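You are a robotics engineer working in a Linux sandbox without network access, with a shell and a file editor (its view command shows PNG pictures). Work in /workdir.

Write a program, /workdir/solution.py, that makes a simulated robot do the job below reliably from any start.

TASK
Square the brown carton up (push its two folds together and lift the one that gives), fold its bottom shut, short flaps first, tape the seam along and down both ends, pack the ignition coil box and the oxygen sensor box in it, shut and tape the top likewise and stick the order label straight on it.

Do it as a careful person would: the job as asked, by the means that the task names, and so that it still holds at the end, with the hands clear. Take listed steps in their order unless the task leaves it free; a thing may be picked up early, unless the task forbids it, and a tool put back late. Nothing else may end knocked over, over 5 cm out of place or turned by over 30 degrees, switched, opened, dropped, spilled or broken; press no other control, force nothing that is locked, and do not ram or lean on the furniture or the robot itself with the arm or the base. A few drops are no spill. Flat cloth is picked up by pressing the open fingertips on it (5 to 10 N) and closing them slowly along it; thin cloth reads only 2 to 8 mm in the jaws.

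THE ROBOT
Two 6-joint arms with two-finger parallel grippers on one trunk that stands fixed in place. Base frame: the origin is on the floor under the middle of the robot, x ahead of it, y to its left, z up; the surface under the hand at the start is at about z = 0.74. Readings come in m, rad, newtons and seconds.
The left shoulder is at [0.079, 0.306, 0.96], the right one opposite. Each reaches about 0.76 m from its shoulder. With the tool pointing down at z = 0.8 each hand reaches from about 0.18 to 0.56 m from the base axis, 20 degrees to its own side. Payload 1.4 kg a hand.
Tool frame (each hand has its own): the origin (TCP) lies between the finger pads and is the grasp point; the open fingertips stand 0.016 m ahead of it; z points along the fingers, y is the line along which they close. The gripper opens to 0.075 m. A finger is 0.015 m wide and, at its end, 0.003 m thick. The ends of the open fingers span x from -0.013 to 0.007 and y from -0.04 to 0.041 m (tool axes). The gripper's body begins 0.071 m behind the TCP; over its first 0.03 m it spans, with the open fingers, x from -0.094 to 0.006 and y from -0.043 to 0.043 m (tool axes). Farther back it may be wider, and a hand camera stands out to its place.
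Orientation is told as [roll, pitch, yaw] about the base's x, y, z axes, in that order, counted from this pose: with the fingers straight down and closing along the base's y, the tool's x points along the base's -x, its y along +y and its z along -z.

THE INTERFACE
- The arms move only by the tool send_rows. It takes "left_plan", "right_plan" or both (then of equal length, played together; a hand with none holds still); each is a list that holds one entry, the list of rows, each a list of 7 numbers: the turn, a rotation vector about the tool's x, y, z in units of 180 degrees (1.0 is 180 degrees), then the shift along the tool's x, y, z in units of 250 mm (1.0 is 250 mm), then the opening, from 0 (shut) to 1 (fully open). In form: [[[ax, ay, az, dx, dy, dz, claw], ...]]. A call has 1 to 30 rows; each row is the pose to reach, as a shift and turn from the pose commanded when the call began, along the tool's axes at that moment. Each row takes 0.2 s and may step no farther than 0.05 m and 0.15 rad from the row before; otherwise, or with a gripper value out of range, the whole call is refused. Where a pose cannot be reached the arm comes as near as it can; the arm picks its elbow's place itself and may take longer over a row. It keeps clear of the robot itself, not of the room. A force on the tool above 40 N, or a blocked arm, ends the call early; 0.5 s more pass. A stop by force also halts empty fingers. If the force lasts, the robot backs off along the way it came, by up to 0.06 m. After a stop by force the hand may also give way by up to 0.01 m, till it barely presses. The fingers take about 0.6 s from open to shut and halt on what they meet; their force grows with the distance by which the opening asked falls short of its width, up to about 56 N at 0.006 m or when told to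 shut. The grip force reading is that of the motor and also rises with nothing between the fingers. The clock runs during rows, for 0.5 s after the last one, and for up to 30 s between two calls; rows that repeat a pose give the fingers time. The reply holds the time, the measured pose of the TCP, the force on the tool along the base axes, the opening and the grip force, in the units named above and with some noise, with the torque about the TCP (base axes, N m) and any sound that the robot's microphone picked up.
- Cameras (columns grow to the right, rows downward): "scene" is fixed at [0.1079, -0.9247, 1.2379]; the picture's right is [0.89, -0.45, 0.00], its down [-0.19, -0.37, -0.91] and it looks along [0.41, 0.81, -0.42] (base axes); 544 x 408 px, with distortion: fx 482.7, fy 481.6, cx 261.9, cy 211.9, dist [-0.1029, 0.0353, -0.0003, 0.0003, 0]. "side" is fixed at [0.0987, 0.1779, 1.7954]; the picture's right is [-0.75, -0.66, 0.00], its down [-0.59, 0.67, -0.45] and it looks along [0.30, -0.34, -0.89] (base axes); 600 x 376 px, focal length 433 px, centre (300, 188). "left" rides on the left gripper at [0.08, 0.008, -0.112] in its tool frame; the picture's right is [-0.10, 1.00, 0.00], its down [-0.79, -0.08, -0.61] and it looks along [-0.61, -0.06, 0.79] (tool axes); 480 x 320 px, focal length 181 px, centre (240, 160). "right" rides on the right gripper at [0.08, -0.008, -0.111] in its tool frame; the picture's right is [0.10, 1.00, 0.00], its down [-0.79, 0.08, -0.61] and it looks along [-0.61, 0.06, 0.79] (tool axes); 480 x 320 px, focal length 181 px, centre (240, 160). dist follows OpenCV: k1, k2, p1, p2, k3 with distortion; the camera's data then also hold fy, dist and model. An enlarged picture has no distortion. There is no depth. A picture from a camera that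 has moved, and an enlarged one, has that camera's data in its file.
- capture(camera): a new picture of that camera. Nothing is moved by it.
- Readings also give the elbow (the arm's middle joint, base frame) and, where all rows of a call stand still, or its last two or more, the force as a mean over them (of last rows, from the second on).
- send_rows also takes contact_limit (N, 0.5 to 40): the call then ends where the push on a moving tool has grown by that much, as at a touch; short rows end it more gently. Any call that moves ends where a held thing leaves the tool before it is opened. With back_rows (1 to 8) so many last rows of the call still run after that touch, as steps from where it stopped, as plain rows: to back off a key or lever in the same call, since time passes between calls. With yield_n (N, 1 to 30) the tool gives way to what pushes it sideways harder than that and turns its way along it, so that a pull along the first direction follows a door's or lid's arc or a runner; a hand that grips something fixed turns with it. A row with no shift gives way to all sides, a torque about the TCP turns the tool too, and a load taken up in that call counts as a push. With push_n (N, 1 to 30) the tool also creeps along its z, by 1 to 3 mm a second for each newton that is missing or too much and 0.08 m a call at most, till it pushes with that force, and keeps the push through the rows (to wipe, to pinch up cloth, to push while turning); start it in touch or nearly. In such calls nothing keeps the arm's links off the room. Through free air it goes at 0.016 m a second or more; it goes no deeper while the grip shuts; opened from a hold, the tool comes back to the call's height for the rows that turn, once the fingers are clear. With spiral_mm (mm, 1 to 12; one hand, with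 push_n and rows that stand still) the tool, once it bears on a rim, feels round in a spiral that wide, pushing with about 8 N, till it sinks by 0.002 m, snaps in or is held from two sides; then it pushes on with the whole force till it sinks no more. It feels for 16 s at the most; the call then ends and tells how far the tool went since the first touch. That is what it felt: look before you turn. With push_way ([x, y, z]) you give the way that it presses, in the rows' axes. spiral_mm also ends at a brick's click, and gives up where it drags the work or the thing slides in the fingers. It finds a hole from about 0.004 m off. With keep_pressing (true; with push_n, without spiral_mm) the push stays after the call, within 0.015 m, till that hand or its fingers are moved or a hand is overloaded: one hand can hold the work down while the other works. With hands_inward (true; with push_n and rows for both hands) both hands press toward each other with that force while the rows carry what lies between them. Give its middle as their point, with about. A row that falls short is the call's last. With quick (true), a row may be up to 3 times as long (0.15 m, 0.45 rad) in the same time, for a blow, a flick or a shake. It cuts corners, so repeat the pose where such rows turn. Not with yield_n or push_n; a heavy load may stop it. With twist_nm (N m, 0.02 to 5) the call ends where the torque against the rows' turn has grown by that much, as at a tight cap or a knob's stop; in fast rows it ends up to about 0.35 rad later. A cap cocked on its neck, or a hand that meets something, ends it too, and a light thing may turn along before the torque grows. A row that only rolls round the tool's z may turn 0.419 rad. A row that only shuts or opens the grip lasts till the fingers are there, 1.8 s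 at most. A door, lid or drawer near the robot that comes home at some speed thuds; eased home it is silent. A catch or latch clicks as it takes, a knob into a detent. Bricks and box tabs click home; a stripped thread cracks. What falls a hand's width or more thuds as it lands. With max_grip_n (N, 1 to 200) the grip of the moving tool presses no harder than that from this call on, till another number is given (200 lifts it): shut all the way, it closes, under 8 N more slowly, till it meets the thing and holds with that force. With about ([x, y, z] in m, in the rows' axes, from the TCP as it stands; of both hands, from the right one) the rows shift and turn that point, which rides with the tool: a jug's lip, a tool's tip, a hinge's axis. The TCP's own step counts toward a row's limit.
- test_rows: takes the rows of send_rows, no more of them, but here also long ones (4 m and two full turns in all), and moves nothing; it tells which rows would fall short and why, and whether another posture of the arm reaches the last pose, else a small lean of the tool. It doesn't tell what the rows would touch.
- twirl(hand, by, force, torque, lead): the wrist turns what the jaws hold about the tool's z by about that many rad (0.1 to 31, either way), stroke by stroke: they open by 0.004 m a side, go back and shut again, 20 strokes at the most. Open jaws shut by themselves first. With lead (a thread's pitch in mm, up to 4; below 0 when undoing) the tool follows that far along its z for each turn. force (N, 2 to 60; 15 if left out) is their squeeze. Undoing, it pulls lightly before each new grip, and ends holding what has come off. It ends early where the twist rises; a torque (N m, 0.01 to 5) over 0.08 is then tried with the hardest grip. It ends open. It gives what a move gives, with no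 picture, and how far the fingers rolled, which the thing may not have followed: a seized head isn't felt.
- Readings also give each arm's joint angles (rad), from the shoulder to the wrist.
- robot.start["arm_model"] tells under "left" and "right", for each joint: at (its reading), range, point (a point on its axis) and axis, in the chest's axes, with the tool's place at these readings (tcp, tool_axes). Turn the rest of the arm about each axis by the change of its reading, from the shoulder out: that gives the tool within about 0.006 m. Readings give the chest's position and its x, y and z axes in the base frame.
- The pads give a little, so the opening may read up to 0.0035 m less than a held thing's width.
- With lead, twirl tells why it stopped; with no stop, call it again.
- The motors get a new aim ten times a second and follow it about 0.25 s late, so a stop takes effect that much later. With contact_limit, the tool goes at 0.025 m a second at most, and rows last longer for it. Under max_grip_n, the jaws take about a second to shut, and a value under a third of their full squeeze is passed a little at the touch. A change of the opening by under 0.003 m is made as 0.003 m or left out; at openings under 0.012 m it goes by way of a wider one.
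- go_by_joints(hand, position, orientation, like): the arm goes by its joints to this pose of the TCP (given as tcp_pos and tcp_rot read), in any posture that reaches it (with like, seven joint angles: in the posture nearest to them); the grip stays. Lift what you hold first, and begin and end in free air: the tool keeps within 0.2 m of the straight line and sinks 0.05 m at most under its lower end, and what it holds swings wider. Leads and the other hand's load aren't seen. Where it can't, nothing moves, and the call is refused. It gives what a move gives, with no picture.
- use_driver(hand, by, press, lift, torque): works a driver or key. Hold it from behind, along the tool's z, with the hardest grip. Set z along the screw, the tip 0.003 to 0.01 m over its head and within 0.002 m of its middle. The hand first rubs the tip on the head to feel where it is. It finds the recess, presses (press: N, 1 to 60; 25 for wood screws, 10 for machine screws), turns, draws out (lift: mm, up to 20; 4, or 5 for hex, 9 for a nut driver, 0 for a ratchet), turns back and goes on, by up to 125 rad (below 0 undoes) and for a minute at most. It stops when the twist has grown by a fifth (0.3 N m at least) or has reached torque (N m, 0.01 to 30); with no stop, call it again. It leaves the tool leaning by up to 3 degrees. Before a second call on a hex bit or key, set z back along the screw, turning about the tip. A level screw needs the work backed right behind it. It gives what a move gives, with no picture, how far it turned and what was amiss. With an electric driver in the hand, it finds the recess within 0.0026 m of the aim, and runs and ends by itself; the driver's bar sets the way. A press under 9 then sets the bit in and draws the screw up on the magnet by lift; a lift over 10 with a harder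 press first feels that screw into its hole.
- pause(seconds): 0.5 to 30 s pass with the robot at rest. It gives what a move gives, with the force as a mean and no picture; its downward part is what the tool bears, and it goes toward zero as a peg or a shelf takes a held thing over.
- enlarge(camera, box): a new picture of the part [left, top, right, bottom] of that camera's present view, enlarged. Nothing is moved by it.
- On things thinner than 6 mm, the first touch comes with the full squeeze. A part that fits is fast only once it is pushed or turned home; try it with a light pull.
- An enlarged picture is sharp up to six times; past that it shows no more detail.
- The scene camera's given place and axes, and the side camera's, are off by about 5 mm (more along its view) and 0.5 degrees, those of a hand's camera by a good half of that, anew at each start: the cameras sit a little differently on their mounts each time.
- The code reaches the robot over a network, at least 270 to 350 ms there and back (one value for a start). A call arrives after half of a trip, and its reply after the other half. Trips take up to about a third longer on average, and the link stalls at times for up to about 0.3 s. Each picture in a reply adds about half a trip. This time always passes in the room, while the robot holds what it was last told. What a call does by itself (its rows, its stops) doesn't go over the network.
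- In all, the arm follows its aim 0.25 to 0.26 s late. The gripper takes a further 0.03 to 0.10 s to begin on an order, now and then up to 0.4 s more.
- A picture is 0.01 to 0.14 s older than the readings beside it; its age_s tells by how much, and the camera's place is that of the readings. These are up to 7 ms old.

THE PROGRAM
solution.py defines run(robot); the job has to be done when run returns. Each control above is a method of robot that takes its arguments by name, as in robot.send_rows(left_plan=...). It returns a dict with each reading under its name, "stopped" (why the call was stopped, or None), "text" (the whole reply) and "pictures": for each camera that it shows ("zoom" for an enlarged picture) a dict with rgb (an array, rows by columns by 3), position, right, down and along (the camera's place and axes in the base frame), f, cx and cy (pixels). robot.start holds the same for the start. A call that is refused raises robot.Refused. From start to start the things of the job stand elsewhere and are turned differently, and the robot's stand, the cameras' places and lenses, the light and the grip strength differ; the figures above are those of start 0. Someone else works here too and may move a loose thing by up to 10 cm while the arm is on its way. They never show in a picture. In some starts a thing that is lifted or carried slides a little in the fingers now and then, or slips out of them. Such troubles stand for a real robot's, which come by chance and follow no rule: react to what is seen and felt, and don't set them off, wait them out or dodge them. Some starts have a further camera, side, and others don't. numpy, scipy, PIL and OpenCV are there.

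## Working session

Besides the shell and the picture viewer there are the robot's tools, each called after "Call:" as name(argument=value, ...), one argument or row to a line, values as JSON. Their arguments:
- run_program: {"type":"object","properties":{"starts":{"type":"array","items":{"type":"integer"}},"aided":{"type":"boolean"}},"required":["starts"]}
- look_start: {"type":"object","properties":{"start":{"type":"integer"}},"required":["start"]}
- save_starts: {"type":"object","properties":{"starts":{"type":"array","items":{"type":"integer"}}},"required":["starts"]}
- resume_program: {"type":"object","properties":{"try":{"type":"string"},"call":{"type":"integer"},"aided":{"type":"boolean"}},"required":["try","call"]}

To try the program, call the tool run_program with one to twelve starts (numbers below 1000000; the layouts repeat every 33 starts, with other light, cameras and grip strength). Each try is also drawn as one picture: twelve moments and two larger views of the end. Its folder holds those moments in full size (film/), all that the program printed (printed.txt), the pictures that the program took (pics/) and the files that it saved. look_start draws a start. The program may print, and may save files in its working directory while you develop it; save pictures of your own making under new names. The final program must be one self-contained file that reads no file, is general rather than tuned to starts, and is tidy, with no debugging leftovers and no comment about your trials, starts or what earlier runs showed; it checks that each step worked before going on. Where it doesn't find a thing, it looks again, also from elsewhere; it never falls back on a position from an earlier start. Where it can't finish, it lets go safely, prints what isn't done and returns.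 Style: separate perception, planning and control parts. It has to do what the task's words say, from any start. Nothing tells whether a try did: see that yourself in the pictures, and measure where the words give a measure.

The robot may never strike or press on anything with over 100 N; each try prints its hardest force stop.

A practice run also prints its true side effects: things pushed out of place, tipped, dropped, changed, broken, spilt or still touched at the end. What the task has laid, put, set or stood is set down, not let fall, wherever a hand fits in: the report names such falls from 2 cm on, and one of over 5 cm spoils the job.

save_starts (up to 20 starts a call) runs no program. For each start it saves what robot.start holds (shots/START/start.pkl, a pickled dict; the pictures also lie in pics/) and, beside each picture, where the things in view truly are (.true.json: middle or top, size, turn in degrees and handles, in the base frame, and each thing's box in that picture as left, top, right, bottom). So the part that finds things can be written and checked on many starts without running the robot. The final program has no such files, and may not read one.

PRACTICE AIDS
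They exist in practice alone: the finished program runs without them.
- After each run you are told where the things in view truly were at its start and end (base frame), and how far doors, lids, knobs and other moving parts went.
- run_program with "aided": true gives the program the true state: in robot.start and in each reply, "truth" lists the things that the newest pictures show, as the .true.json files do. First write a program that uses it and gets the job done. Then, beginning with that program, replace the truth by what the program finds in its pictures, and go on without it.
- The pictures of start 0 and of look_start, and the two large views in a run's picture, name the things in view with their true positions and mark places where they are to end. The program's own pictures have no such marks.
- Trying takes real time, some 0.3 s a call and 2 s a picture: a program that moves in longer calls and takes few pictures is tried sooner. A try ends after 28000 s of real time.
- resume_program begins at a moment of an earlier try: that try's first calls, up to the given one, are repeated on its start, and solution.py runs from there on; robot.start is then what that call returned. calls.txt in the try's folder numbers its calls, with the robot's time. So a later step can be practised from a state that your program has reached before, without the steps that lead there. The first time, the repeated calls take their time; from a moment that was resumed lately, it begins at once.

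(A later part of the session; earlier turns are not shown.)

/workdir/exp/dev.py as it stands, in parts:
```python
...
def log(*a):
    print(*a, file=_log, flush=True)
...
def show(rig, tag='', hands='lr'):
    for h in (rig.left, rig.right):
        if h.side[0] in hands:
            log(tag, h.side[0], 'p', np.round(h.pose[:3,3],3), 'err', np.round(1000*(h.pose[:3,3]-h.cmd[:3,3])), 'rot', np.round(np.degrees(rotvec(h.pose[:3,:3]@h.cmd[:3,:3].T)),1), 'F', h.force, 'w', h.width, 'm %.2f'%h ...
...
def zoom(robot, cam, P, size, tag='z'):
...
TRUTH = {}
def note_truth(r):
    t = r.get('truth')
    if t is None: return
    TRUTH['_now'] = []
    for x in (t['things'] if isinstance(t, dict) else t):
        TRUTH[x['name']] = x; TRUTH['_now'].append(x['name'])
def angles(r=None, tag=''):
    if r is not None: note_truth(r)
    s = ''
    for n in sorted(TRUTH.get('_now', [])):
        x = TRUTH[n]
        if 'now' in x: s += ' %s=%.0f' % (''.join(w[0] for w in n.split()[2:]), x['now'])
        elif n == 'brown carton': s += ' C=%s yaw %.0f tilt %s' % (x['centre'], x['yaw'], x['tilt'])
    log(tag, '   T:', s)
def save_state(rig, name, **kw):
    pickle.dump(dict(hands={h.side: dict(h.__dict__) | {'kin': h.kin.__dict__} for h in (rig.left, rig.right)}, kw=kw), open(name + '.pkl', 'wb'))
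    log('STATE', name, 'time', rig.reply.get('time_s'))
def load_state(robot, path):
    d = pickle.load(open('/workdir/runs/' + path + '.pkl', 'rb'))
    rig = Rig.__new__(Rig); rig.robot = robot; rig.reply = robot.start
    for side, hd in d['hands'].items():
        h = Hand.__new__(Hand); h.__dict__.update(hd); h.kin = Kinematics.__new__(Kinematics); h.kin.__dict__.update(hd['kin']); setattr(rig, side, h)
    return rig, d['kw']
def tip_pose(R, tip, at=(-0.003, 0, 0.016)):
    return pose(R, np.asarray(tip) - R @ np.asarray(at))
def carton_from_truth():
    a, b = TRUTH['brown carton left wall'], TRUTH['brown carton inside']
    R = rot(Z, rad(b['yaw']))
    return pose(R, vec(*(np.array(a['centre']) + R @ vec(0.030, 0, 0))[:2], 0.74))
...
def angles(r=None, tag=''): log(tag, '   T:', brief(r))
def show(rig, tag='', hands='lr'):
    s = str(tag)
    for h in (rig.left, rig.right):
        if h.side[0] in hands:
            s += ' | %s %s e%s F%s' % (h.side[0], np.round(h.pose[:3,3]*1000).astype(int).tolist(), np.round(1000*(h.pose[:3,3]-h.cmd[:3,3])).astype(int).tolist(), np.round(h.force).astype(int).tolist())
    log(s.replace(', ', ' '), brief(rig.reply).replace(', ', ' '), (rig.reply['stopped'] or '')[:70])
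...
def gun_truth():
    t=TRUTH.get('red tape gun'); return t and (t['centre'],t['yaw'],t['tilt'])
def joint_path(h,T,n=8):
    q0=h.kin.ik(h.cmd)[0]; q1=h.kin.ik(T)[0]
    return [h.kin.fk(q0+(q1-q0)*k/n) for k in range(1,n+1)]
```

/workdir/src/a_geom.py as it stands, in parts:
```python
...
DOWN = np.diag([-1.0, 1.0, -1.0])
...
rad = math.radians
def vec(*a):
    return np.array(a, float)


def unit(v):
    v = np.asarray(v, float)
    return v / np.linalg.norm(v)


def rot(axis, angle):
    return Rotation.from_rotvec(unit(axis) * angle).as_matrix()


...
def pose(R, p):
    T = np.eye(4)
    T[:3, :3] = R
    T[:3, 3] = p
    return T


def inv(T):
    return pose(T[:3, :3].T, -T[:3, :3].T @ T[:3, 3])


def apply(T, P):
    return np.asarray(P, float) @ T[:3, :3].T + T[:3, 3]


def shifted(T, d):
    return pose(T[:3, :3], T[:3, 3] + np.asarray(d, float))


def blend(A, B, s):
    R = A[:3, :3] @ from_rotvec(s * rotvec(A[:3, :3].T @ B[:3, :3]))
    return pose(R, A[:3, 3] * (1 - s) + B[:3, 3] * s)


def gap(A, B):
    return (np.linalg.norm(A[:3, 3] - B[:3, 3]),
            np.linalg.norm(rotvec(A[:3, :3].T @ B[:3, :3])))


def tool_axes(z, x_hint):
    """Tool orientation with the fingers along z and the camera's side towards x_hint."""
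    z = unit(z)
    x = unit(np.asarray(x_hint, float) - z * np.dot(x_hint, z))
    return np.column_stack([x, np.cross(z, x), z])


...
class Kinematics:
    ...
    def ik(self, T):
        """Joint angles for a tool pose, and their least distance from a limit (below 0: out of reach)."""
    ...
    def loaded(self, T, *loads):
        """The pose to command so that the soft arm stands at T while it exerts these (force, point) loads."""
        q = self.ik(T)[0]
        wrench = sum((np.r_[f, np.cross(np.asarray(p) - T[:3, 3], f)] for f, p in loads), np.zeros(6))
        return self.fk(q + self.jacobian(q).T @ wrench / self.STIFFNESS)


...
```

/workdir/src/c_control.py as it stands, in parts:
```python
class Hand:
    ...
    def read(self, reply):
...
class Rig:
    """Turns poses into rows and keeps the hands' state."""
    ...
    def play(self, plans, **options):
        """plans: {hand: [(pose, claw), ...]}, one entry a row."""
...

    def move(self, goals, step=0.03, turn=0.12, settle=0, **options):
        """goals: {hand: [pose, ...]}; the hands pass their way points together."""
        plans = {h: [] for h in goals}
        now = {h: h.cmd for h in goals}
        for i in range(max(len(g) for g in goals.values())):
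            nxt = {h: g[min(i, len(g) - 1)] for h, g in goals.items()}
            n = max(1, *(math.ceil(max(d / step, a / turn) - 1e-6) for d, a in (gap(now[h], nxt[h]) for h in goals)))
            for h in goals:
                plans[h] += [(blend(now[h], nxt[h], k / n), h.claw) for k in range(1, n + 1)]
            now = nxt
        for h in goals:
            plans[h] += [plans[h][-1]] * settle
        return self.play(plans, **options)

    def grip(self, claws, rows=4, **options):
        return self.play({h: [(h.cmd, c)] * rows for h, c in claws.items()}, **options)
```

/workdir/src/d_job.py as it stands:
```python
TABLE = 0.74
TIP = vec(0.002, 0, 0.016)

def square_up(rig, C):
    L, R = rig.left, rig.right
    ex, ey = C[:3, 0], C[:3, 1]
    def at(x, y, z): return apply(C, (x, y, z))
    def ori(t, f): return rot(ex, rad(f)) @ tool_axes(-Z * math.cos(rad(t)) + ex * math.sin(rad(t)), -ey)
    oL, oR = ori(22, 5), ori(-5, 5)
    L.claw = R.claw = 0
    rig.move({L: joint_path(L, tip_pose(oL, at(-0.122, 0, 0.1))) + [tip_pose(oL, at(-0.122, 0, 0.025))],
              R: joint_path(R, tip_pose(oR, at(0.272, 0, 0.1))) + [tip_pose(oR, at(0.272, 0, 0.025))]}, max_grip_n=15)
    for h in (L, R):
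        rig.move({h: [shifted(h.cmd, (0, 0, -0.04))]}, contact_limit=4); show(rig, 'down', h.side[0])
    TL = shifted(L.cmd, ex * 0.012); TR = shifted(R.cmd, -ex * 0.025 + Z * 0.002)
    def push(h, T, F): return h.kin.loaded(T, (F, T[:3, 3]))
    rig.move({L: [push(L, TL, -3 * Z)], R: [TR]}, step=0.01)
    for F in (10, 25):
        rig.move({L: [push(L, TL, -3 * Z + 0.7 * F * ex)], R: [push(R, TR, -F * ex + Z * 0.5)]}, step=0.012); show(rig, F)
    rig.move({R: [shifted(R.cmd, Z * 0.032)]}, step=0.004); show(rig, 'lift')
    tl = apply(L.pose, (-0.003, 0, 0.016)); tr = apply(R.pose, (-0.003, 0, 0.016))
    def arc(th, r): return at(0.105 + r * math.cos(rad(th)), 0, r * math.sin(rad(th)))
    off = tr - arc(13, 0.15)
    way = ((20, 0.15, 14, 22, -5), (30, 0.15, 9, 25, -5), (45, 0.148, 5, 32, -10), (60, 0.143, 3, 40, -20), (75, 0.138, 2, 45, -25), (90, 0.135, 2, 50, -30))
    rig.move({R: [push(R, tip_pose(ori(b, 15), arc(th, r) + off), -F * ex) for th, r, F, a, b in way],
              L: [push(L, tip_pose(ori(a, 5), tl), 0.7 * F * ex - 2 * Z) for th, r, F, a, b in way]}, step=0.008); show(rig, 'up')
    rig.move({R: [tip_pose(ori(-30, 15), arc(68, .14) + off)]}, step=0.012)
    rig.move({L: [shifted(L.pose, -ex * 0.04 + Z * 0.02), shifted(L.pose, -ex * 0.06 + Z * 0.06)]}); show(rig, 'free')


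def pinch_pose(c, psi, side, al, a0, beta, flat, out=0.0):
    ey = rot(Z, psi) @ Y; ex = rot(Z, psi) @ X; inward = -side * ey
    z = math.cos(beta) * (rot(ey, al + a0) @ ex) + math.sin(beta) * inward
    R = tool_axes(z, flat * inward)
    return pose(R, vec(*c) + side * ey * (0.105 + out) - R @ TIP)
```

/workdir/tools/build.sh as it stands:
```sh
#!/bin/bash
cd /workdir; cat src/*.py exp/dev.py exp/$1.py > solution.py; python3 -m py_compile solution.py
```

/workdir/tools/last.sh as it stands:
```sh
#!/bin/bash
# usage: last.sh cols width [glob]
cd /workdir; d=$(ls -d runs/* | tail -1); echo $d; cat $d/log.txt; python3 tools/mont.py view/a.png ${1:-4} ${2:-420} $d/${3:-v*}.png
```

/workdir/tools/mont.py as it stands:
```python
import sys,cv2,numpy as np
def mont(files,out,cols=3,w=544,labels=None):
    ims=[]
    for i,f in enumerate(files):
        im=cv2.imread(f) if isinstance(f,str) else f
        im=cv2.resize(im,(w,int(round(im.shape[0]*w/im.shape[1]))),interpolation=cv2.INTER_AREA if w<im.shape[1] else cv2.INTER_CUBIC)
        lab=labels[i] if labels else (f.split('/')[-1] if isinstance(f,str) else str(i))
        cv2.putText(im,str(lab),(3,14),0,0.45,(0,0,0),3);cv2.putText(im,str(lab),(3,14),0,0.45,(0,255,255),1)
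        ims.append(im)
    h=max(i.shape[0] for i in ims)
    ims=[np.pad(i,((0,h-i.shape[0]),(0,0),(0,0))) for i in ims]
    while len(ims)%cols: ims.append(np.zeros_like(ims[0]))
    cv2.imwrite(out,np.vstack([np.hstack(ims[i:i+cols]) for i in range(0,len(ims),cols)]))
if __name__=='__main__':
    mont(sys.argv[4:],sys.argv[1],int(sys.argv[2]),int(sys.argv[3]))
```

View /workdir/view/a.png

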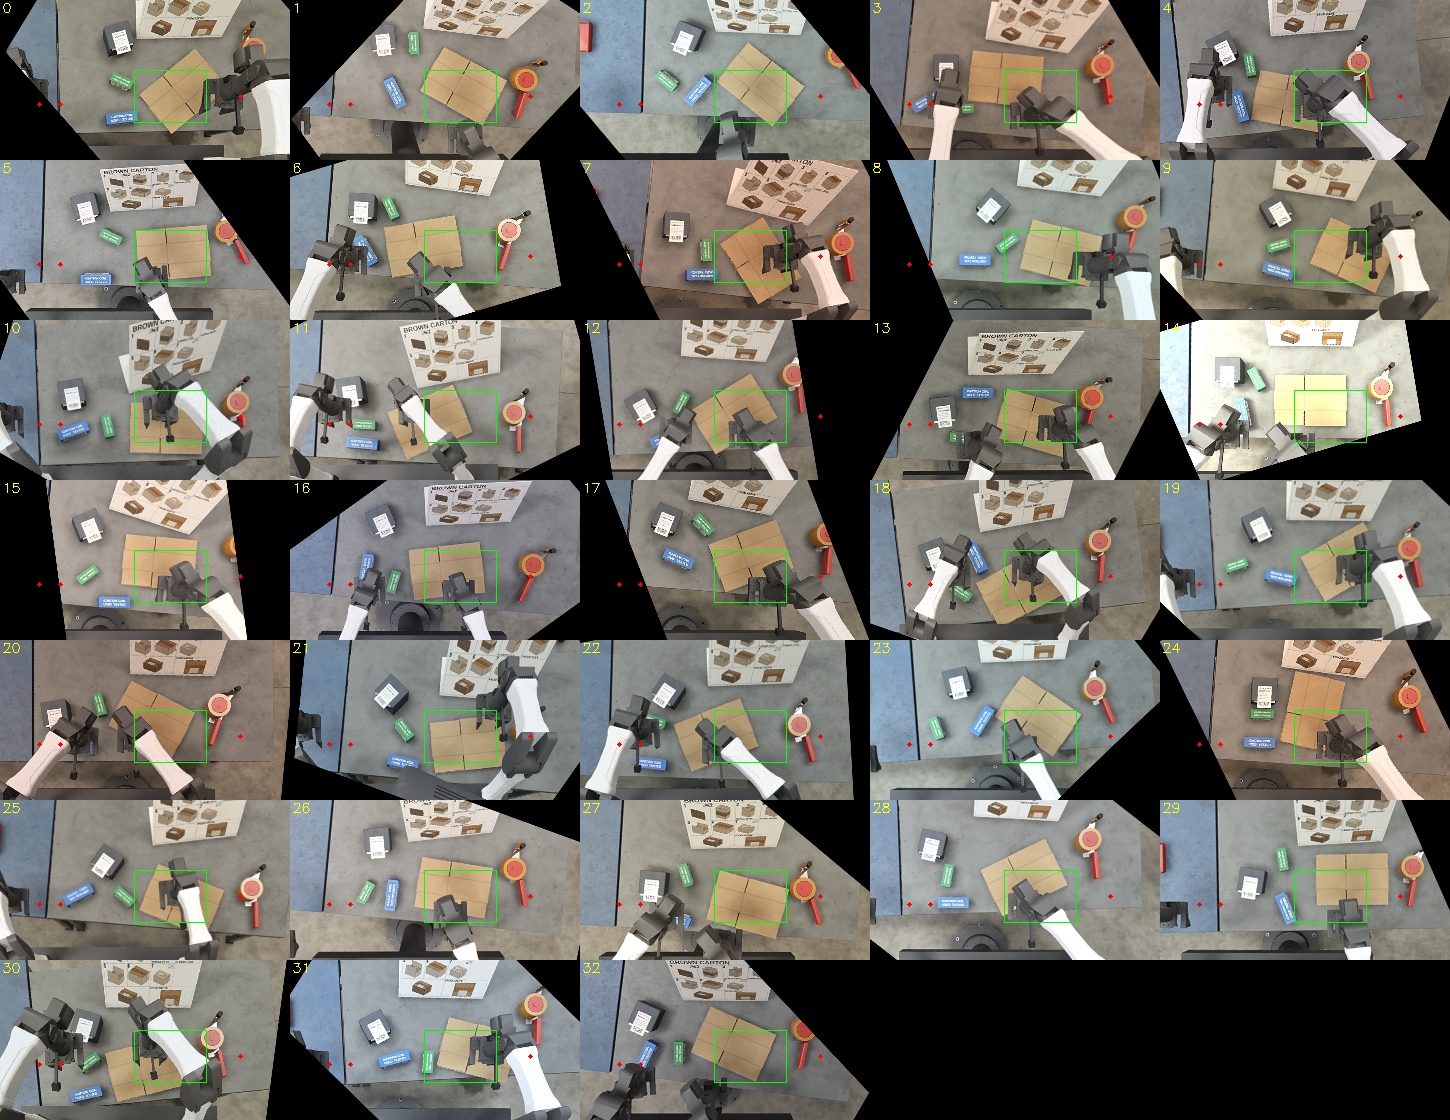

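```bash
cd /workdir && python3 - <<'E'
s=open('src/d_job.py').read()
i=s.index('def square_up'); j=s.index('def pinch_pose')
new='''GUN_ROLL = vec(0.035, 0.0075, 0)
GUN_ROLLER = vec(0.1415, -0.0505, 0)
GUN_WEIGHT = 4.7


def push(h, T, F, at=TIP):
    return h.kin.loaded(T, (F, apply(T, at)))


def gun_grasp(flip, t):
    return pose(tool_axes((math.sin(rad(t)), 0, -math.cos(rad(t))), X if flip else -X), (-0.055, -0.0125, 0))


def with_gun(h, G, g, *loads):
    return h.kin.loaded(G @ g, (Z * GUN_WEIGHT, apply(G, (0.02, 0, 0))), *loads)


def park_gun(rig, G):
    R = rig.right
    roll = apply(G, GUN_ROLL)
    Rp = rot(Z, rad(35))
    P = pose(Rp, vec(np.clip(roll[0], .42, .50), -.57, .769) - Rp @ GUN_ROLL)
    g = gun_grasp(0, 10)
    R.claw = 1
    rig.move({R: joint_path(R, shifted(G @ g, Z * .08)) + [shifted(G @ g, -Z * .004)]})
    rig.grip({R: 0}, max_grip_n=200)
    rig.move({R: [with_gun(R, shifted(G, Z * .025), g), with_gun(R, shifted(P, Z * .025), g), shifted(P @ g, -Z * .004)]}, step=.02)
    rig.grip({R: 1})
    rig.move({R: [shifted(R.cmd, Z * .08)]})
    return P


def move_item(rig, h, A, B, width):
    a, b = (pose(T[:3, :3] @ DOWN, T[:3, 3] + Z * .006) for T in (A, B))
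    h.claw = 1
    rig.move({h: joint_path(h, shifted(a, Z * .08)) + [a]})
    rig.grip({h: 0}, max_grip_n=15); log('width', h.width)
    rig.move({h: [shifted(a, Z * .08), shifted(b, Z * .08), shifted(b, Z * .004)]}); show(rig, 'put', h.side[0])
    rig.grip({h: 1})
    rig.move({h: [shifted(b, Z * .08)]})


def slide_carton(rig, C, W):
    L, R = rig.left, rig.right
    spot = {L: vec(-0.02, 0, 0.012), R: vec(0.19, 0, 0.012)}
    def at(h, F, dz=0):
        p = apply(F, spot[h]) + Z * dz
        out = unit((p - h.kin.base) * (1, 1, 0))
        o = tool_axes(-Z + out * .35, -out)
        return pose(o, p - o @ TIP)
    L.claw = R.claw = 0
    rig.move({h: joint_path(h, at(h, C, .06)) + [at(h, C, .0)] for h in spot})
    rig.move({h: [push(h, at(h, C), -7 * Z)] for h in spot}, step=.01); show(rig, 'press')
    n = 8
    way = [blend(C, W, k / n) for k in range(n + 1)]
    rig.move({h: [push(h, at(h, F), -7 * Z + 3.5 * unit(at(h, F)[:3, 3] - at(h, E)[:3, 3])) for E, F in zip(way, way[1:])] for h in spot}, step=.008); show(rig, 'slid')
    rig.move({h: [at(h, W), at(h, W, .06)] for h in spot}, step=.015)


def square_up(rig, C):
    L, R = rig.left, rig.right
    ex, ey = C[:3, 0], C[:3, 1]
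    def at(x, y, z): return apply(C, (x, y, z))
    def ori(t, f): return rot(ex, rad(f)) @ tool_axes(-Z * math.cos(rad(t)) + ex * math.sin(rad(t)), -ey)
    oL, oR = ori(22, 5), ori(-5, 5)
    L.claw = R.claw = 0
    rig.move({L: joint_path(L, tip_pose(oL, at(-0.122, 0, 0.06))) + [tip_pose(oL, at(-0.122, 0, 0.025))],
              R: joint_path(R, tip_pose(oR, at(0.272, 0, 0.06))) + [tip_pose(oR, at(0.272, 0, 0.025))]}, max_grip_n=15)
    for h in (L, R):
        rig.move({h: [shifted(h.cmd, (0, 0, -0.04))]}, contact_limit=4); show(rig, 'down', h.side[0])
    TL = shifted(L.cmd, ex * 0.012); TR = shifted(R.cmd, -ex * 0.025 + Z * 0.002)
    rig.move({L: [push(L, TL, -3 * Z)], R: [TR]}, step=0.01)
    for F in (10, 25):
        rig.move({L: [push(L, TL, -3 * Z + 0.7 * F * ex)], R: [push(R, TR, -F * ex + Z * 0.5)]}, step=0.012); show(rig, F)
    rig.move({R: [shifted(R.cmd, Z * 0.032)]}, step=0.004); show(rig, 'lift')
    tl = apply(L.pose, (-0.003, 0, 0.016)); tr = apply(R.pose, (-0.003, 0, 0.016))
    def arc(th, r): return at(0.105 + r * math.cos(rad(th)), 0, r * math.sin(rad(th)))
    off = tr - arc(13, 0.15)
    way = ((20, 0.15, 14, 22, -5), (30, 0.15, 9, 25, -5), (45, 0.148, 5, 32, -10), (60, 0.143, 3, 40, -20), (75, 0.138, 2, 45, -25), (90, 0.135, 2, 50, -30))
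    rig.move({R: [push(R, tip_pose(ori(b, 15), arc(th, r) + off), -F * ex) for th, r, F, a, b in way],
              L: [push(L, tip_pose(ori(a, 5), tl), 0.7 * F * ex - 2 * Z) for th, r, F, a, b in way]}, step=0.008); show(rig, 'up')
    return tl, off


'''
open('src/d_job.py','w').write(s[:i]+new+s[j:])
E
cat >> exp/dev.py <<'E'
def thing(n):
    t=TRUTH[n]; return pose(rot(Z,rad(t['yaw'])),t['centre'])
def lying_from_truth():
    t=TRUTH['brown carton']; return pose(rot(Z,rad(t['yaw'])),(*t['centre'][:2],0.74))
E
cat > exp/e7.py <<'E'
def run(robot):
    rig=Rig(robot); L,R=rig.left,rig.right; note_truth(robot.start)
    C=carton_from_truth()
    P=park_gun(rig,thing('red tape gun'))
    move_item(rig,L,thing('ignition coil box'),pose(rot(Z,rad(-90)),(.32,.36,.762)),.052)
    rig.move({R:[shifted(R.cmd,Z*.05)]})
    slide_carton(rig,C,pose(rot(Z,rad(-90)),(.43,-.18,.74)))
    zoom(robot,'side',(.42,-.2,.8),0.8); angles(); log(gun_truth(),P[:3,3])
    save_state(rig,'atW',P=P)
    C=lying_from_truth()
    tl,off=square_up(rig,C)
    zoom(robot,'side',(.42,-.15,.8),0.45)
    save_state(rig,'up',C=C,tl=tl,off=off)
E
tools/build.sh e7 && python3 tools/dry.py 13
```

```text
DRY FAIL RuntimeError('left hand cannot reach [0.4235 0.1127 0.9617] (array([ 0.5072,  0.7685,  0.8331,  1.5374,  1.5733, -0.2869]), -0.0014743873581457567)')
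  452 move_item(rig,L,thing('ignition coil box'),pose(rot(Z,rad(-90)),(.32,.36,.762)),.052)
  291 rig.move({h: joint_path(h, shifted(a, Z * .08)) + [a]})
  248 return self.play(plans, **options)
```

```bash
cd /workdir && python3 - <<'E'
s=open('src/d_job.py').read()
i=s.index('def move_item'); j=s.index('def slide_carton')
new='''def eased(h, T, want=0.08):
    """T, leaned away from the shoulder as far as is needed to reach it."""
    side = np.cross(unit((T[:3, 3] - h.kin.base) * (1, 1, 0)), Z)
    tries = [pose(rot(side, rad(a)) @ T[:3, :3], T[:3, 3]) for a in range(0, 70, 3)]
    return next((U for U in tries if h.kin.ik(U)[1] > want), T)


def item_grasp(flip, t):
    return pose(tool_axes((math.sin(rad(t)), 0, -math.cos(rad(t))), X if flip else -X), (0, 0, 0.006))


def move_item(rig, h, A, B, width):
    g = next(g for g in (item_grasp(f, s * t) for t in (0, 15, 30, 45) for s in (1, -1) for f in (0, 1)) if h.kin.ik(A @ g)[1] > .1)
    a = A @ g
    b = max((B @ pose(rot(Z, k * math.pi), 0) @ g for k in (0, 1)), key=lambda T: h.kin.ik(T)[1])
    h.claw = 1
    rig.move({h: joint_path(h, eased(h, shifted(a, Z * .08))) + [a]})
    rig.grip({h: 0}, max_grip_n=15); log('width', h.width)
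    rig.move({h: [eased(h, shifted(a, Z * .08))]})
    rig.move({h: joint_path(h, eased(h, shifted(b, Z * .08))) + [shifted(b, Z * .004)]}); show(rig, 'put', h.side[0])
    rig.grip({h: 1})
    rig.move({h: [eased(h, shifted(b, Z * .08))]})


'''
s=s[:i]+new+s[j:]
s=s.replace('joint_path(R, shifted(G @ g, Z * .08))','joint_path(R, eased(R, shifted(G @ g, Z * .08)))').replace('rig.move({R: [shifted(R.cmd, Z * .08)]})','rig.move({R: [eased(R, shifted(R.cmd, Z * .08))]})')
open('src/d_job.py','w').write(s)
E
sed -i 's/rig.move({R:\[shifted(R.cmd,Z\*.05)\]})/rig.move({R:[eased(R,shifted(R.cmd,Z*.05))]})/' exp/e7.py; tools/build.sh e7 && python3 tools/dry.py 13
```

```text
DRY FAIL RuntimeError('left hand cannot reach [ 0.4182 -0.1492  0.7434] (array([0.8935, 1.5151, 0.2556, 1.0302, 1.5578, 0.0034]), -0.04939158393734877)')
  468 slide_carton(rig,C,pose(rot(Z,rad(-90)),(.43,-.18,.74)))
  325 rig.move({h: [push(h, at(h, F), -7 * Z + 3.5 * unit(at(h, F)[:3, 3] - at(h, E)[:3, 3])) for E, F in zip(way, way[1:])] for h in spot}, step=.008); sho
  248 return self.play(plans, **options)
```

```bash
cd /workdir && sed -i 's/spot = {L: vec(-0.02, 0, 0.012)/spot = {L: vec(-0.06, 0, 0.012)/; s/o = tool_axes(-Z + out \* .35, -out)/o = tool_axes(-Z + out * max(.1, 3 * (np.linalg.norm((p - h.kin.base)[:2]) - .38)), -out)/' src/d_job.py; tools/build.sh e7 && python3 tools/dry.py 13
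```

```text
dry ok 27 calls 64 s
```

Call:
run_program(
  starts=[13],
  aided=true,
)

```text
start 13: the program ran to its end; ended at 71 s after 26 calls; force stops 0; side effects: wj carton right is still touched; wj carton left is still touched; picture: runs/019_start13/film.png
truly, at the start (base frame, m): brown carton middle [0.407, -0.147, 0.742], turned -106.0 degrees; ignition coil box middle [0.535, 0.071, 0.762], turned -91.0 degrees; brown carton inside top [0.364, -0.134, 0.818], turned -106.0 degrees; oxygen sensor box middle [0.316, 0.153, 0.76], turned 83.0 degrees; order label middle [0.425, 0.237, 0.815], turned -83.0 degrees; brown carton front bottom flap middle [0.322, -0.122, 0.742], turned to 0.0 degrees (shut 90.0, open 0.0); brown carton left bottom flap middle [0.334, -0.094, 0.748], turned to 0.0 degrees (shut 90.0, open 0.0); brown carton left wall middle [0.416, -0.118, 0.748], turned to 2.0 degrees (shut 90.0, open 0.0); brown carton back wall middle [0.365, -0.291, 0.751], turned to 178.0 degrees (shut 90.0, open 0.0); brown carton back bottom flap middle [0.28, -0.266, 0.751], turned to 0.0 degrees (shut 90.0, open 0.0); brown carton front top flap middle [0.492, -0.172, 0.742], turned to 0.0 degrees (shut 90.0, open 0.0); brown carton left top flap middle [0.497, -0.142, 0.748], turned to 0.0 degrees (shut 90.0, open 0.0); brown carton back top flap middle [0.45, -0.316, 0.751], turned to 0.0 degrees (shut 90.0, open 0.0); label feeder middle [0.458, 0.241, 0.777], turned -83.0 degrees; red tape gun middle [0.473, -0.476, 0.769], turned -15.0 degrees; leaflet middle [0.723, -0.099, 0.873], turned -89.0 degrees
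truly, at the end (base frame, m): brown carton middle [0.431, -0.154, 0.766], turned -93.0 degrees; ignition coil box middle [0.319, 0.307, 0.762], turned -92.0 degrees; brown carton inside top [0.387, -0.138, 0.841], turned -93.0 degrees; oxygen sensor box middle [0.316, 0.153, 0.76], turned 83.0 degrees; order label middle [0.425, 0.237, 0.815], turned -83.0 degrees; brown carton right wall middle [0.426, -0.26, 0.863], turned to 78.2 degrees (shut 90.0, open 0.0); brown carton left wall middle [0.435, -0.05, 0.823], turned to 78.2 degrees (shut 90.0, open 0.0); brown carton right bottom flap middle [0.341, -0.256, 0.862], turned to -0.0 degrees (shut 90.0, open 0.0); brown carton right top flap middle [0.511, -0.264, 0.863], turned to -0.0 degrees (shut 90.0, open 0.0); brown carton left bottom flap middle [0.351, -0.046, 0.822], turned to 0.0 degrees (shut 90.0, open 0.0); brown carton left top flap middle [0.52, -0.054, 0.823], turned to 0.0 degrees (shut 90.0, open 0.0); brown carton back wall middle [0.43, -0.155, 0.919], turned to 101.8 degrees (shut 90.0, open 0.0); brown carton front bottom flap middle [0.342, -0.15, 0.766], turned to 0.0 degrees (shut 90.0, open 0.0); brown carton back bottom flap middle [0.342, -0.151, 0.919], turned to 0.0 degrees (shut 90.0, open 0.0); brown carton front top flap middle [0.52, -0.158, 0.766], turned to 0.0 degrees (shut 90.0, open 0.0); brown carton back top flap middle [0.519, -0.16, 0.92], turned to 0.0 degrees (shut 90.0, open 0.0)
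truly, parts that move: brown carton front bottom flap turns from 90 (shut) to 0 (open) degrees: 0 at the start, 0 to 0 on the way, 0 at the end; brown carton left bottom flap turns from 90 (shut) to 0 (open) degrees: 0 at the start, 0 to 0 on the way, 0 at the end; brown carton left wall turns from 90 (shut) to 0 (open) degrees: 2 at the start, 2 to 78.2 on the way, 78.2 at the end; brown carton back wall turns from 90 (shut) to 0 (open) degrees: 178 at the start, 101.8 to 178 on the way, 101.8 at the end; brown carton back bottom flap turns from 90 (shut) to 0 (open) degrees: 0 at the start, 0 to 0 on the way, 0 at the end; brown carton front top flap turns from 90 (shut) to 0 (open) degrees: 0 at the start, 0 to 0 on the way, 0 at the end; brown carton left top flap turns from 90 (shut) to 0 (open) degrees: 0 at the start, 0 to 0 on the way, 0 at the end; brown carton back top flap turns from 90 (shut) to 0 (open) degrees: 0 at the start, 0 to 0 on the way, 0 at the end
```

```bash
cd /workdir && tools/last.sh 4 500
```

```text
runs/019_start13
width 0.0519
put | l [321 357 799] e[1 -3 27] F[-2 -1 20]  C=[0.407 -0.147 0.742] y-106 t0 
press | l [422 -88 771] e[21 -24 35] F[2 -1 10] | r [356 -331 768] e[8 -2 9] F[-1 0 6]  C=[0.407 -0.147 0.742] y-106 t0 lw=2 
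slid | l [426 -119 773] e[16 -1 30] F[0 1 6] | r [440 -373 769] e[-11 5 10] F[-4 1 4]  C=[0.431 -0.177 0.742] y-91 t0 lw=2 
    T:  C=[0.431, -0.177, 0.742] y-91 t0 lw=2
([0.471, -0.592, 0.769], 34.0, 0) [ 0.4756 -0.5962  0.769 ]
STATE atW time 47.6
down | l [430 -52 764] e[0 0 0] F[0 0 1]  C=[0.431 -0.177 0.742] y-91 t0 lw=2 stopped in row 2 (left hand): the force on the tool changed by as much
down | r [430 -453 757] e[0 0 0] F[0 0 3]  C=[0.431 -0.177 0.742] y-91 t0 lw=2 stopped in row 2 (right hand): the force on the tool changed by as muc
10 | l [429 -60 764] e[3 37 -7] F[-2 9 3] | r [427 -417 757] e[9 -44 -3] F[1 -8 2]  C=[0.432 -0.159 0.742] y-92 t0 lw=2 
25 | l [429 -62 766] e[8 92 -45] F[0 19 6] | r [424 -409 757] e[29 -112 -20] F[2 -24 -1]  C=[0.431 -0.157 0.742] y-92 t0 lw=2 
lift | l [429 -61 766] e[8 93 -45] F[0 18 3] | r [419 -406 789] e[24 -109 -20] F[0 -20 1]  C=[0.43 -0.157 0.742] y-93 t0 lw=14 
up | l [428 -43 763] e[3 12 9] F[-2 7 5] | r [421 -269 886] e[3 -13 -3] F[1 -3 2]  C=[0.431 -0.154 0.766] y-93 t11 lw=78 
STATE up time 70.3
```

View /workdir/view/a.png

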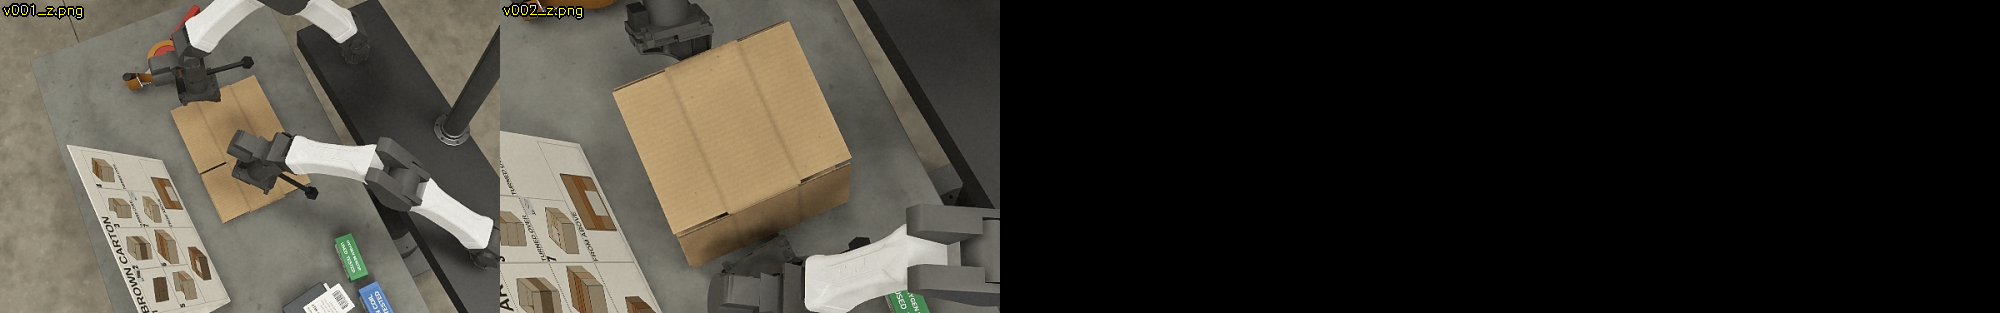

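```bash
cd /workdir && python3 - <<'E'
s=open('src/d_job.py').read()
i=s.index("    rig.move({R: [shifted(R.cmd, Z * 0.032)]}"); j=s.index('def pinch_pose')
new='''    tl, tr = apply(L.pose, TIP), apply(R.pose, TIP)
    mid = apply(inv(C), (tl + tr) / 2)
    C = shifted(C, ex * (mid[0] - 0.075))
    rig.move({R: [shifted(R.cmd, Z * 0.032)]}, step=0.004); show(rig, 'lift')
    floor = tr[2] - 0.002 - TABLE
    def right(th, depth, tilt, F, down):
        o = ori(-tilt, 10)
        if th <= 90:
            tip = at(0.105 + 0.15 * math.cos(rad(th)), 0, floor + 0.15 * math.sin(rad(th))) + o[:, 2] * depth + ex * (0.003 + 0.25 * depth)
        else:
            r = 0.15 - depth
            tip = at(0.108 + r * math.cos(rad(th)), 0, floor + r * math.sin(rad(th)))
        return push(R, pose(o, tip - o @ TIP), -F * ex - down * Z)
    def left(tilt, F, back=0):
        o = ori(tilt, 5)
        return push(L, pose(o, at(-0.109 - back, mid[1], 0) * (1, 1, 0) + Z * (tl[2] + back * .2) - o @ TIP), F * ex - 2 * Z * (F > 0))
    way = (((20, .008, 5, 17, -1), (22, 14)), ((30, .010, 5, 12, -1), (25, 9)), ((45, .014, 10, 7, 0), (32, 5)), ((60, .020, 20, 4, 0.5), (40, 3)),
           ((75, .028, 25, 3, 1), (45, 2)), ((90, .036, 30, 3, 1.5), (50, 2)), ((105, .04, 30, 3, 2), (52, 2)))
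    rig.move({R: [right(*a) for a, b in way], L: [left(*b) for a, b in way]}, step=0.008); show(rig, 'up')
    rig.move({R: [right(115, .042, 30, 2.5, 2.5)], L: [left(52, 2)]}, step=0.008); show(rig, 'up')
    rig.move({R: [right(125, .044, 25, 2, 3)], L: [left(45, 0, .05)]}, step=0.008); show(rig, 'up')
    rig.move({R: [right(135, .046, 20, 1.5, 3)], L: [left(35, 0, .12)]}, step=0.008); show(rig, 'up')
    rig.move({R: [right(147, .048, 20, 1, 3)]}, step=0.008); show(rig, 'up')
    rig.move({R: [right(th, .04, 30, 0, 0) for th in (130, 110, 91)] + [shifted(right(91, .04, 30, 0, 0), ex * .05)]}, step=0.012); show(rig, 'free')


'''
open('src/d_job.py','w').write(s[:i]+new+s[j:])
E
grep -n "47\.[0-9] s" runs/019_start13/calls.txt
cat > exp/e8.py <<'E'
def run(robot):
    rig,kw=load_state(robot,'019_start13/atW'); L,R=rig.left,rig.right
    zoom(robot,'side',(.42,-.2,.8),0.5)
    square_up(rig,lying_from_truth())
    zoom(robot,'side',(.42,-.15,.8),0.45); angles()
    save_state(rig,'lying',**kw)
E
tools/build.sh e8 && python3 tools/dry.py 13 019_start13/atW; python3 tools/mont.py view/a.png 4 400 runs/019_start13/film/*0[3-6]*; ls runs/019_start13/film
```

```text
16:16 47.6 s send_rows
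17:17 47.9 s enlarge
dry ok 16 calls 31 s
00_0s.png
01_7s.png
02_13s.png
03_19s.png
04_28s.png
05_39s.png
06_46s.png
07_51s.png
08_56s.png
09_61s.png
10_70s.png
11_71s.png
```

Call:
resume_program(
  try="019_start13",
  call=16,
  aided=true,
)

```text
start 13: the program ran to its end; ended at 85 s after 17 calls; force stops 0; side effects: none; picture: runs/020_start13/film.png
truly, at the start (base frame, m): brown carton middle [0.407, -0.147, 0.742], turned -106.0 degrees; ignition coil box middle [0.535, 0.071, 0.762], turned -91.0 degrees; brown carton inside top [0.364, -0.134, 0.818], turned -106.0 degrees; oxygen sensor box middle [0.316, 0.153, 0.76], turned 83.0 degrees; order label middle [0.425, 0.237, 0.815], turned -83.0 degrees; brown carton front bottom flap middle [0.322, -0.122, 0.742], turned to 0.0 degrees (shut 90.0, open 0.0); brown carton left bottom flap middle [0.334, -0.094, 0.748], turned to 0.0 degrees (shut 90.0, open 0.0); brown carton left wall middle [0.416, -0.118, 0.748], turned to 2.0 degrees (shut 90.0, open 0.0); brown carton back wall middle [0.365, -0.291, 0.751], turned to 178.0 degrees (shut 90.0, open 0.0); brown carton back bottom flap middle [0.28, -0.266, 0.751], turned to 0.0 degrees (shut 90.0, open 0.0); brown carton front top flap middle [0.492, -0.172, 0.742], turned to 0.0 degrees (shut 90.0, open 0.0); brown carton left top flap middle [0.497, -0.142, 0.748], turned to 0.0 degrees (shut 90.0, open 0.0); brown carton back top flap middle [0.45, -0.316, 0.751], turned to 0.0 degrees (shut 90.0, open 0.0); label feeder middle [0.458, 0.241, 0.777], turned -83.0 degrees; red tape gun middle [0.473, -0.476, 0.769], turned -15.0 degrees; leaflet middle [0.723, -0.099, 0.873], turned -89.0 degrees
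truly, at the end (base frame, m): brown carton middle [0.427, -0.034, 0.742], turned -91.0 degrees; ignition coil box middle [0.319, 0.307, 0.762], turned -92.0 degrees; brown carton inside top [0.383, -0.033, 0.818], turned -91.0 degrees; oxygen sensor box middle [0.316, 0.153, 0.76], turned 83.0 degrees; order label middle [0.425, 0.237, 0.815], turned -83.0 degrees; brown carton left wall middle [0.428, 0.028, 0.805], turned to 53.8 degrees (shut 90.0, open 0.0); brown carton left bottom flap middle [0.343, 0.029, 0.805], turned to 0.0 degrees (shut 90.0, open 0.0); brown carton left top flap middle [0.513, 0.026, 0.805], turned to 0.4 degrees (shut 90.0, open 0.0); brown carton front bottom flap middle [0.338, -0.033, 0.742], turned to 0.1 degrees (shut 90.0, open 0.0); brown carton front top flap middle [0.516, -0.036, 0.742], turned to 0.1 degrees (shut 90.0, open 0.0); brown carton right wall middle [0.425, -0.185, 0.803], turned to 53.8 degrees (shut 90.0, open 0.0); label feeder middle [0.458, 0.241, 0.777], turned -83.0 degrees; brown carton right top flap middle [0.509, -0.187, 0.803], turned to -0.0 degrees (shut 90.0, open 0.0); brown carton right bottom flap middle [0.34, -0.183, 0.803], turned to -0.0 degrees (shut 90.0, open 0.0); brown carton back wall middle [0.426, -0.123, 0.867], turned to 126.2 degrees (shut 90.0, open 0.0); brown carton back top flap middle [0.515, -0.124, 0.867], turned to 0.0 degrees (shut 90.0, open 0.0)
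truly, parts that move: brown carton front bottom flap turns from 90 (shut) to 0 (open) degrees: 0 at the start, 0 to 0.2 on the way, 0.1 at the end; brown carton left bottom flap turns from 90 (shut) to 0 (open) degrees: 0 at the start, 0 to 0 on the way, 0 at the end; brown carton left wall turns from 90 (shut) to 0 (open) degrees: 2 at the start, 2 to 112.7 on the way, 53.8 at the end; brown carton back wall turns from 90 (shut) to 0 (open) degrees: 178 at the start, 67.3 to 178 on the way, 126.2 at the end; brown carton back bottom flap turns from 90 (shut) to 0 (open) degrees: 0 at the start, 0 to 0 on the way, 0 at the end; brown carton front top flap turns from 90 (shut) to 0 (open) degrees: 0 at the start, 0 to 0.1 on the way, 0.1 at the end; brown carton left top flap turns from 90 (shut) to 0 (open) degrees: 0 at the start, 0 to 0.4 on the way, 0.4 at the end; brown carton back top flap turns from 90 (shut) to 0 (open) degrees: 0 at the start, 0 to 0 on the way, 0 at the end
```

```bash
cd /workdir && tools/last.sh 4 400 >/dev/null; cat $(ls -d runs/* | tail -1)/log.txt;  python3 tools/mont.py view/a.png 4 400 runs/019_start13/film/0[3-4]* $(ls -d runs/* | tail -1)/v*.png
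```

```text
down | l [430 -52 764] e[0 0 0] F[0 0 0]  C=[0.431 -0.177 0.742] y-91 t0 lw=2 stopped in row 2 (left hand): the force on the tool changed by as much
down | r [428 -451 757] e[0 0 0] F[0 0 1]  C=[0.431 -0.177 0.742] y-91 t0 lw=2 stopped in row 2 (right hand): the force on the tool changed by as muc
10 | l [429 -58 765] e[4 38 -6] F[0 7 2] | r [427 -416 758] e[10 -44 -3] F[-1 -9 3]  C=[0.432 -0.158 0.742] y-92 t0 lw=2 
25 | l [429 -61 766] e[8 93 -45] F[0 20 7] | r [422 -408 757] e[29 -112 -20] F[0 -23 0]  C=[0.431 -0.156 0.742] y-92 t0 lw=2 
lift | l [429 -60 766] e[9 93 -45] F[0 19 3] | r [418 -404 789] e[25 -108 -20] F[1 -20 2]  C=[0.429 -0.155 0.742] y-93 t0 lw=14 
up | l [428 -38 763] e[3 3 8] F[0 4 3] | r [427 -251 852] e[2 -12 -6] F[1 -4 0]  C=[0.432 -0.153 0.746] y-92 t1 lw=102 
up | l [428 -38 763] e[3 3 8] F[0 3 3] | r [428 -234 845] e[2 -10 -3] F[2 -3 1]  C=[0.432 -0.153 0.744] y-92 t1 lw=113 
up | l [427 9 764] e[-3 0 -9] F[1 -1 -1] | r [426 -216 835] e[2 -5 0] F[0 -2 0]  C=[0.428 -0.107 0.743] y-91 t1 lw=95 
up | l [429 75 785] e[-2 -2 -3] F[3 -1 0] | r [427 -200 825] e[2 -2 3] F[0 0 2]  C=[0.427 -0.049 0.742] y-91 t0 lw=73 
up | l [429 76 784] e[-2 -1 -4] F[0 -1 0] | r [429 -193 818] e[4 -5 15] F[-2 -3 7]  C=[0.428 -0.034 0.742] y-91 t0 lw=70 
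free | l [429 76 784] e[-2 -1 -4] F[1 0 -1] | r [426 -327 864] e[-2 -1 1] F[-2 1 0]  C=[0.427 -0.034 0.742] y-91 t0 lw=54 
    T:  C=[0.427, -0.034, 0.742] y-91 t0 lw=54
STATE lying time 84.1
```

View /workdir/view/a.png

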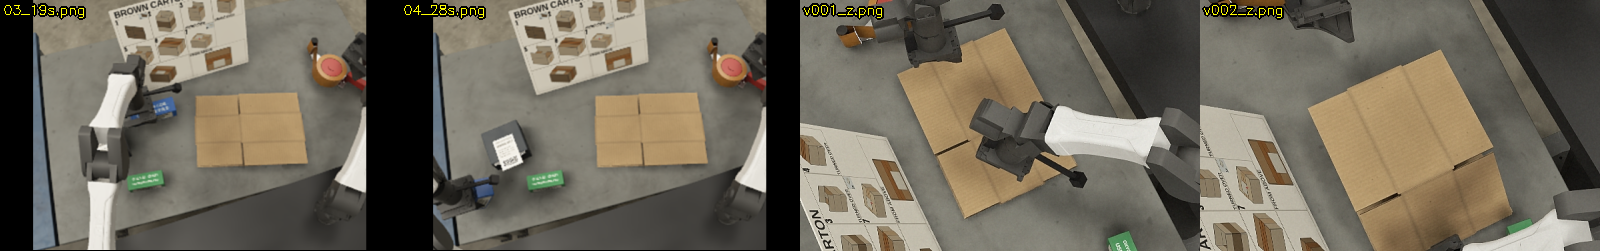

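```bash
cd /workdir && python3 - <<'E'
s=open('src/c_control.py').read()
i=s.index('    def move('); j=s.index('    def grip(')
s=s[:i]+'''    def move(self, goals, step=0.03, turn=0.12, settle=0, **options):
        """goals: {hand: [pose or (pose, claw), ...]}; the hands pass their way points together."""
        plans = {h: [] for h in goals}
        now = {h: (h.cmd, h.claw) for h in goals}
        for i in range(max(len(g) for g in goals.values())):
            nxt = {h: g[min(i, len(g) - 1)] for h, g in goals.items()}
            nxt = {h: g if isinstance(g, tuple) else (g, now[h][1]) for h, g in nxt.items()}
            n = max(1, *(math.ceil(max(d / step, a / turn) - 1e-6) for d, a in (gap(now[h][0], nxt[h][0]) for h in goals)))
            for h in goals:
                (A, a), (B, b) = now[h], nxt[h]
                plans[h] += [(blend(A, B, k / n), a + (b - a) * k / n) for k in range(1, n + 1)]
            now = nxt
        for h in goals:
            plans[h] += [plans[h][-1]] * settle
        return self.play(plans, **options)

'''+s[j:]
open('src/c_control.py','w').write(s)
s=open('src/d_job.py').read()
i=s.index("    def right(th, depth"); j=s.index('def pinch_pose')
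new='''    def right(th, depth, tilt, F, down, w=0.0):
        o = ori(-tilt, 10)
        if w == 0:
            tip = at(0.105 + 0.15 * math.cos(rad(th)), 0, floor + 0.15 * math.sin(rad(th))) + o[:, 2] * depth + ex * (0.003 + 0.25 * depth)
        else:
            r = 0.15 - depth
            tip = at(0.108 + r * math.cos(rad(th)), 0, floor + r * math.sin(rad(th)))
        finger = TIP - Y * w / 2
        return push(R, pose(o, tip - o @ finger), -F * ex - down * Z, finger), w / 0.075
    def top(th, tilt, F, down):
        o = ori(-tilt, 10)
        finger = TIP + Y * 0.03
        tip = at(0.073 + 0.15 * math.cos(rad(th)), 0, floor + 0.005 + 0.15 * math.sin(rad(th)))
        return push(R, pose(o, tip - o @ finger), -F * ex - down * Z, finger), 0.8
    def left(tilt, F, back=0):
        o = ori(tilt, 5)
        return push(L, pose(o, at(-0.109 - back, mid[1], 0) * (1, 1, 0) + Z * (tl[2] + back * .4) - o @ TIP), F * ex - 2 * Z * (F > 0))
    way = (((20, .008, 5, 17, -1), (22, 14)), ((30, .010, 5, 12, -1), (25, 9)), ((45, .014, 10, 7, 0), (32, 5)), ((60, .020, 25, 4, 0.5), (40, 3)),
           ((75, .024, 40, 3, 1, .02), (45, 2)), ((90, .027, 45, 3, 1.5, .05), (50, 2)), ((105, .028, 45, 3, 2, .06), (52, 2)))
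    rig.move({R: [right(*a) for a, b in way], L: [left(*b) for a, b in way]}, step=0.008); show(rig, 'up')
    rig.move({R: [top(115, 40, 1.5, 5)], L: [left(52, 2)]}, step=0.008); show(rig, 'up')
    rig.move({R: [top(125, 30, 0.5, 4)], L: [left(45, 0, .05)]}, step=0.008); show(rig, 'up')
    rig.move({R: [top(135, 20, 0, 3)], L: [left(35, 0, .14)]}, step=0.008); show(rig, 'up')
    rig.move({R: [top(145, 12, 0, 2.5)]}, step=0.008); show(rig, 'up')
    rig.move({R: [top(th, 12, 0, 0) for th in (135, 120, 105, 90)]}, step=0.012)
    rig.move({R: [eased(R, shifted(R.cmd, Z * .03 + ex * .03))]}); show(rig, 'free')


'''
open('src/d_job.py','w').write(s[:i]+new+s[j:])
E
tools/build.sh e8 && python3 tools/dry.py 13 019_start13/atW
```

```text
dry ok 17 calls 34 s
```

Call:
resume_program(
  try="019_start13",
  call=16,
  aided=true,
)

```text
start 13: the program ran to its end; ended at 88 s after 18 calls; force stops 0; side effects: none; picture: runs/021_start13/film.png
truly, at the start (base frame, m): brown carton middle [0.407, -0.147, 0.742], turned -106.0 degrees; ignition coil box middle [0.535, 0.071, 0.762], turned -91.0 degrees; brown carton inside top [0.364, -0.134, 0.818], turned -106.0 degrees; oxygen sensor box middle [0.316, 0.153, 0.76], turned 83.0 degrees; order label middle [0.425, 0.237, 0.815], turned -83.0 degrees; brown carton front bottom flap middle [0.322, -0.122, 0.742], turned to 0.0 degrees (shut 90.0, open 0.0); brown carton left bottom flap middle [0.334, -0.094, 0.748], turned to 0.0 degrees (shut 90.0, open 0.0); brown carton left wall middle [0.416, -0.118, 0.748], turned to 2.0 degrees (shut 90.0, open 0.0); brown carton back wall middle [0.365, -0.291, 0.751], turned to 178.0 degrees (shut 90.0, open 0.0); brown carton back bottom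 flap middle [0.28, -0.266, 0.751], turned to 0.0 degrees (shut 90.0, open 0.0); brown carton front top flap middle [0.492, -0.172, 0.742], turned to 0.0 degrees (shut 90.0, open 0.0); brown carton left top flap middle [0.497, -0.142, 0.748], turned to 0.0 degrees (shut 90.0, open 0.0); brown carton back top flap middle [0.45, -0.316, 0.751], turned to 0.0 degrees (shut 90.0, open 0.0); label feeder middle [0.458, 0.241, 0.777], turned -83.0 degrees; red tape gun middle [0.473, -0.476, 0.769], turned -15.0 degrees; leaflet middle [0.723, -0.099, 0.873], turned -89.0 degrees
truly, at the end (base frame, m): brown carton middle [0.435, -0.001, 0.742], turned -84.0 degrees; ignition coil box middle [0.319, 0.307, 0.762], turned -92.0 degrees; brown carton inside top [0.39, -0.005, 0.818], turned -84.0 degrees; oxygen sensor box middle [0.316, 0.155, 0.76], turned 83.0 degrees; order label middle [0.425, 0.237, 0.815], turned -83.0 degrees; brown carton left wall middle [0.431, 0.038, 0.779], turned to 26.8 degrees (shut 90.0, open 0.0); brown carton left top flap middle [0.515, 0.046, 0.779], turned to 0.0 degrees (shut 90.0, open 0.0); brown carton left bottom flap middle [0.346, 0.029, 0.779], turned to 0.5 degrees (shut 90.0, open 0.0); brown carton front top flap middle [0.523, 0.008, 0.742], turned to 0.2 degrees (shut 90.0, open 0.0); brown carton front bottom flap middle [0.346, -0.01, 0.742], turned to 1.0 degrees (shut 90.0, open 0.0); label feeder middle [0.458, 0.241, 0.777], turned -83.0 degrees; brown carton right wall middle [0.452, -0.173, 0.776], turned to 26.8 degrees (shut 90.0, open 0.0); brown carton right bottom flap middle [0.367, -0.181, 0.776], turned to -0.1 degrees (shut 90.0, open 0.0); brown carton back wall middle [0.448, -0.134, 0.813], turned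 to 153.2 degrees (shut 90.0, open 0.0); brown carton back bottom flap middle [0.359, -0.143, 0.813], turned to 0.1 degrees (shut 90.0, open 0.0); brown carton right top flap middle [0.536, -0.165, 0.776], turned to 0.3 degrees (shut 90.0, open 0.0)
truly, parts that move: brown carton front bottom flap turns from 90 (shut) to 0 (open) degrees: 0 at the start, 0 to 1.3 on the way, 1 at the end; brown carton left bottom flap turns from 90 (shut) to 0 (open) degrees: 0 at the start, 0 to 0.5 on the way, 0.5 at the end; brown carton left wall turns from 90 (shut) to 0 (open) degrees: 2 at the start, 2 to 80.1 on the way, 26.8 at the end; brown carton back wall turns from 90 (shut) to 0 (open) degrees: 178 at the start, 99.9 to 178 on the way, 153.2 at the end; brown carton back bottom flap turns from 90 (shut) to 0 (open) degrees: 0 at the start, 0 to 0.1 on the way, 0.1 at the end; brown carton front top flap turns from 90 (shut) to 0 (open) degrees: 0 at the start, 0 to 0.2 on the way, 0.2 at the end; brown carton left top flap turns from 90 (shut) to 0 (open) degrees: 0 at the start, 0 to 0 on the way, 0 at the end; brown carton back top flap turns from 90 (shut) to 0 (open) degrees: 0 at the start, 0 to 0 on the way, 0 at the end
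```

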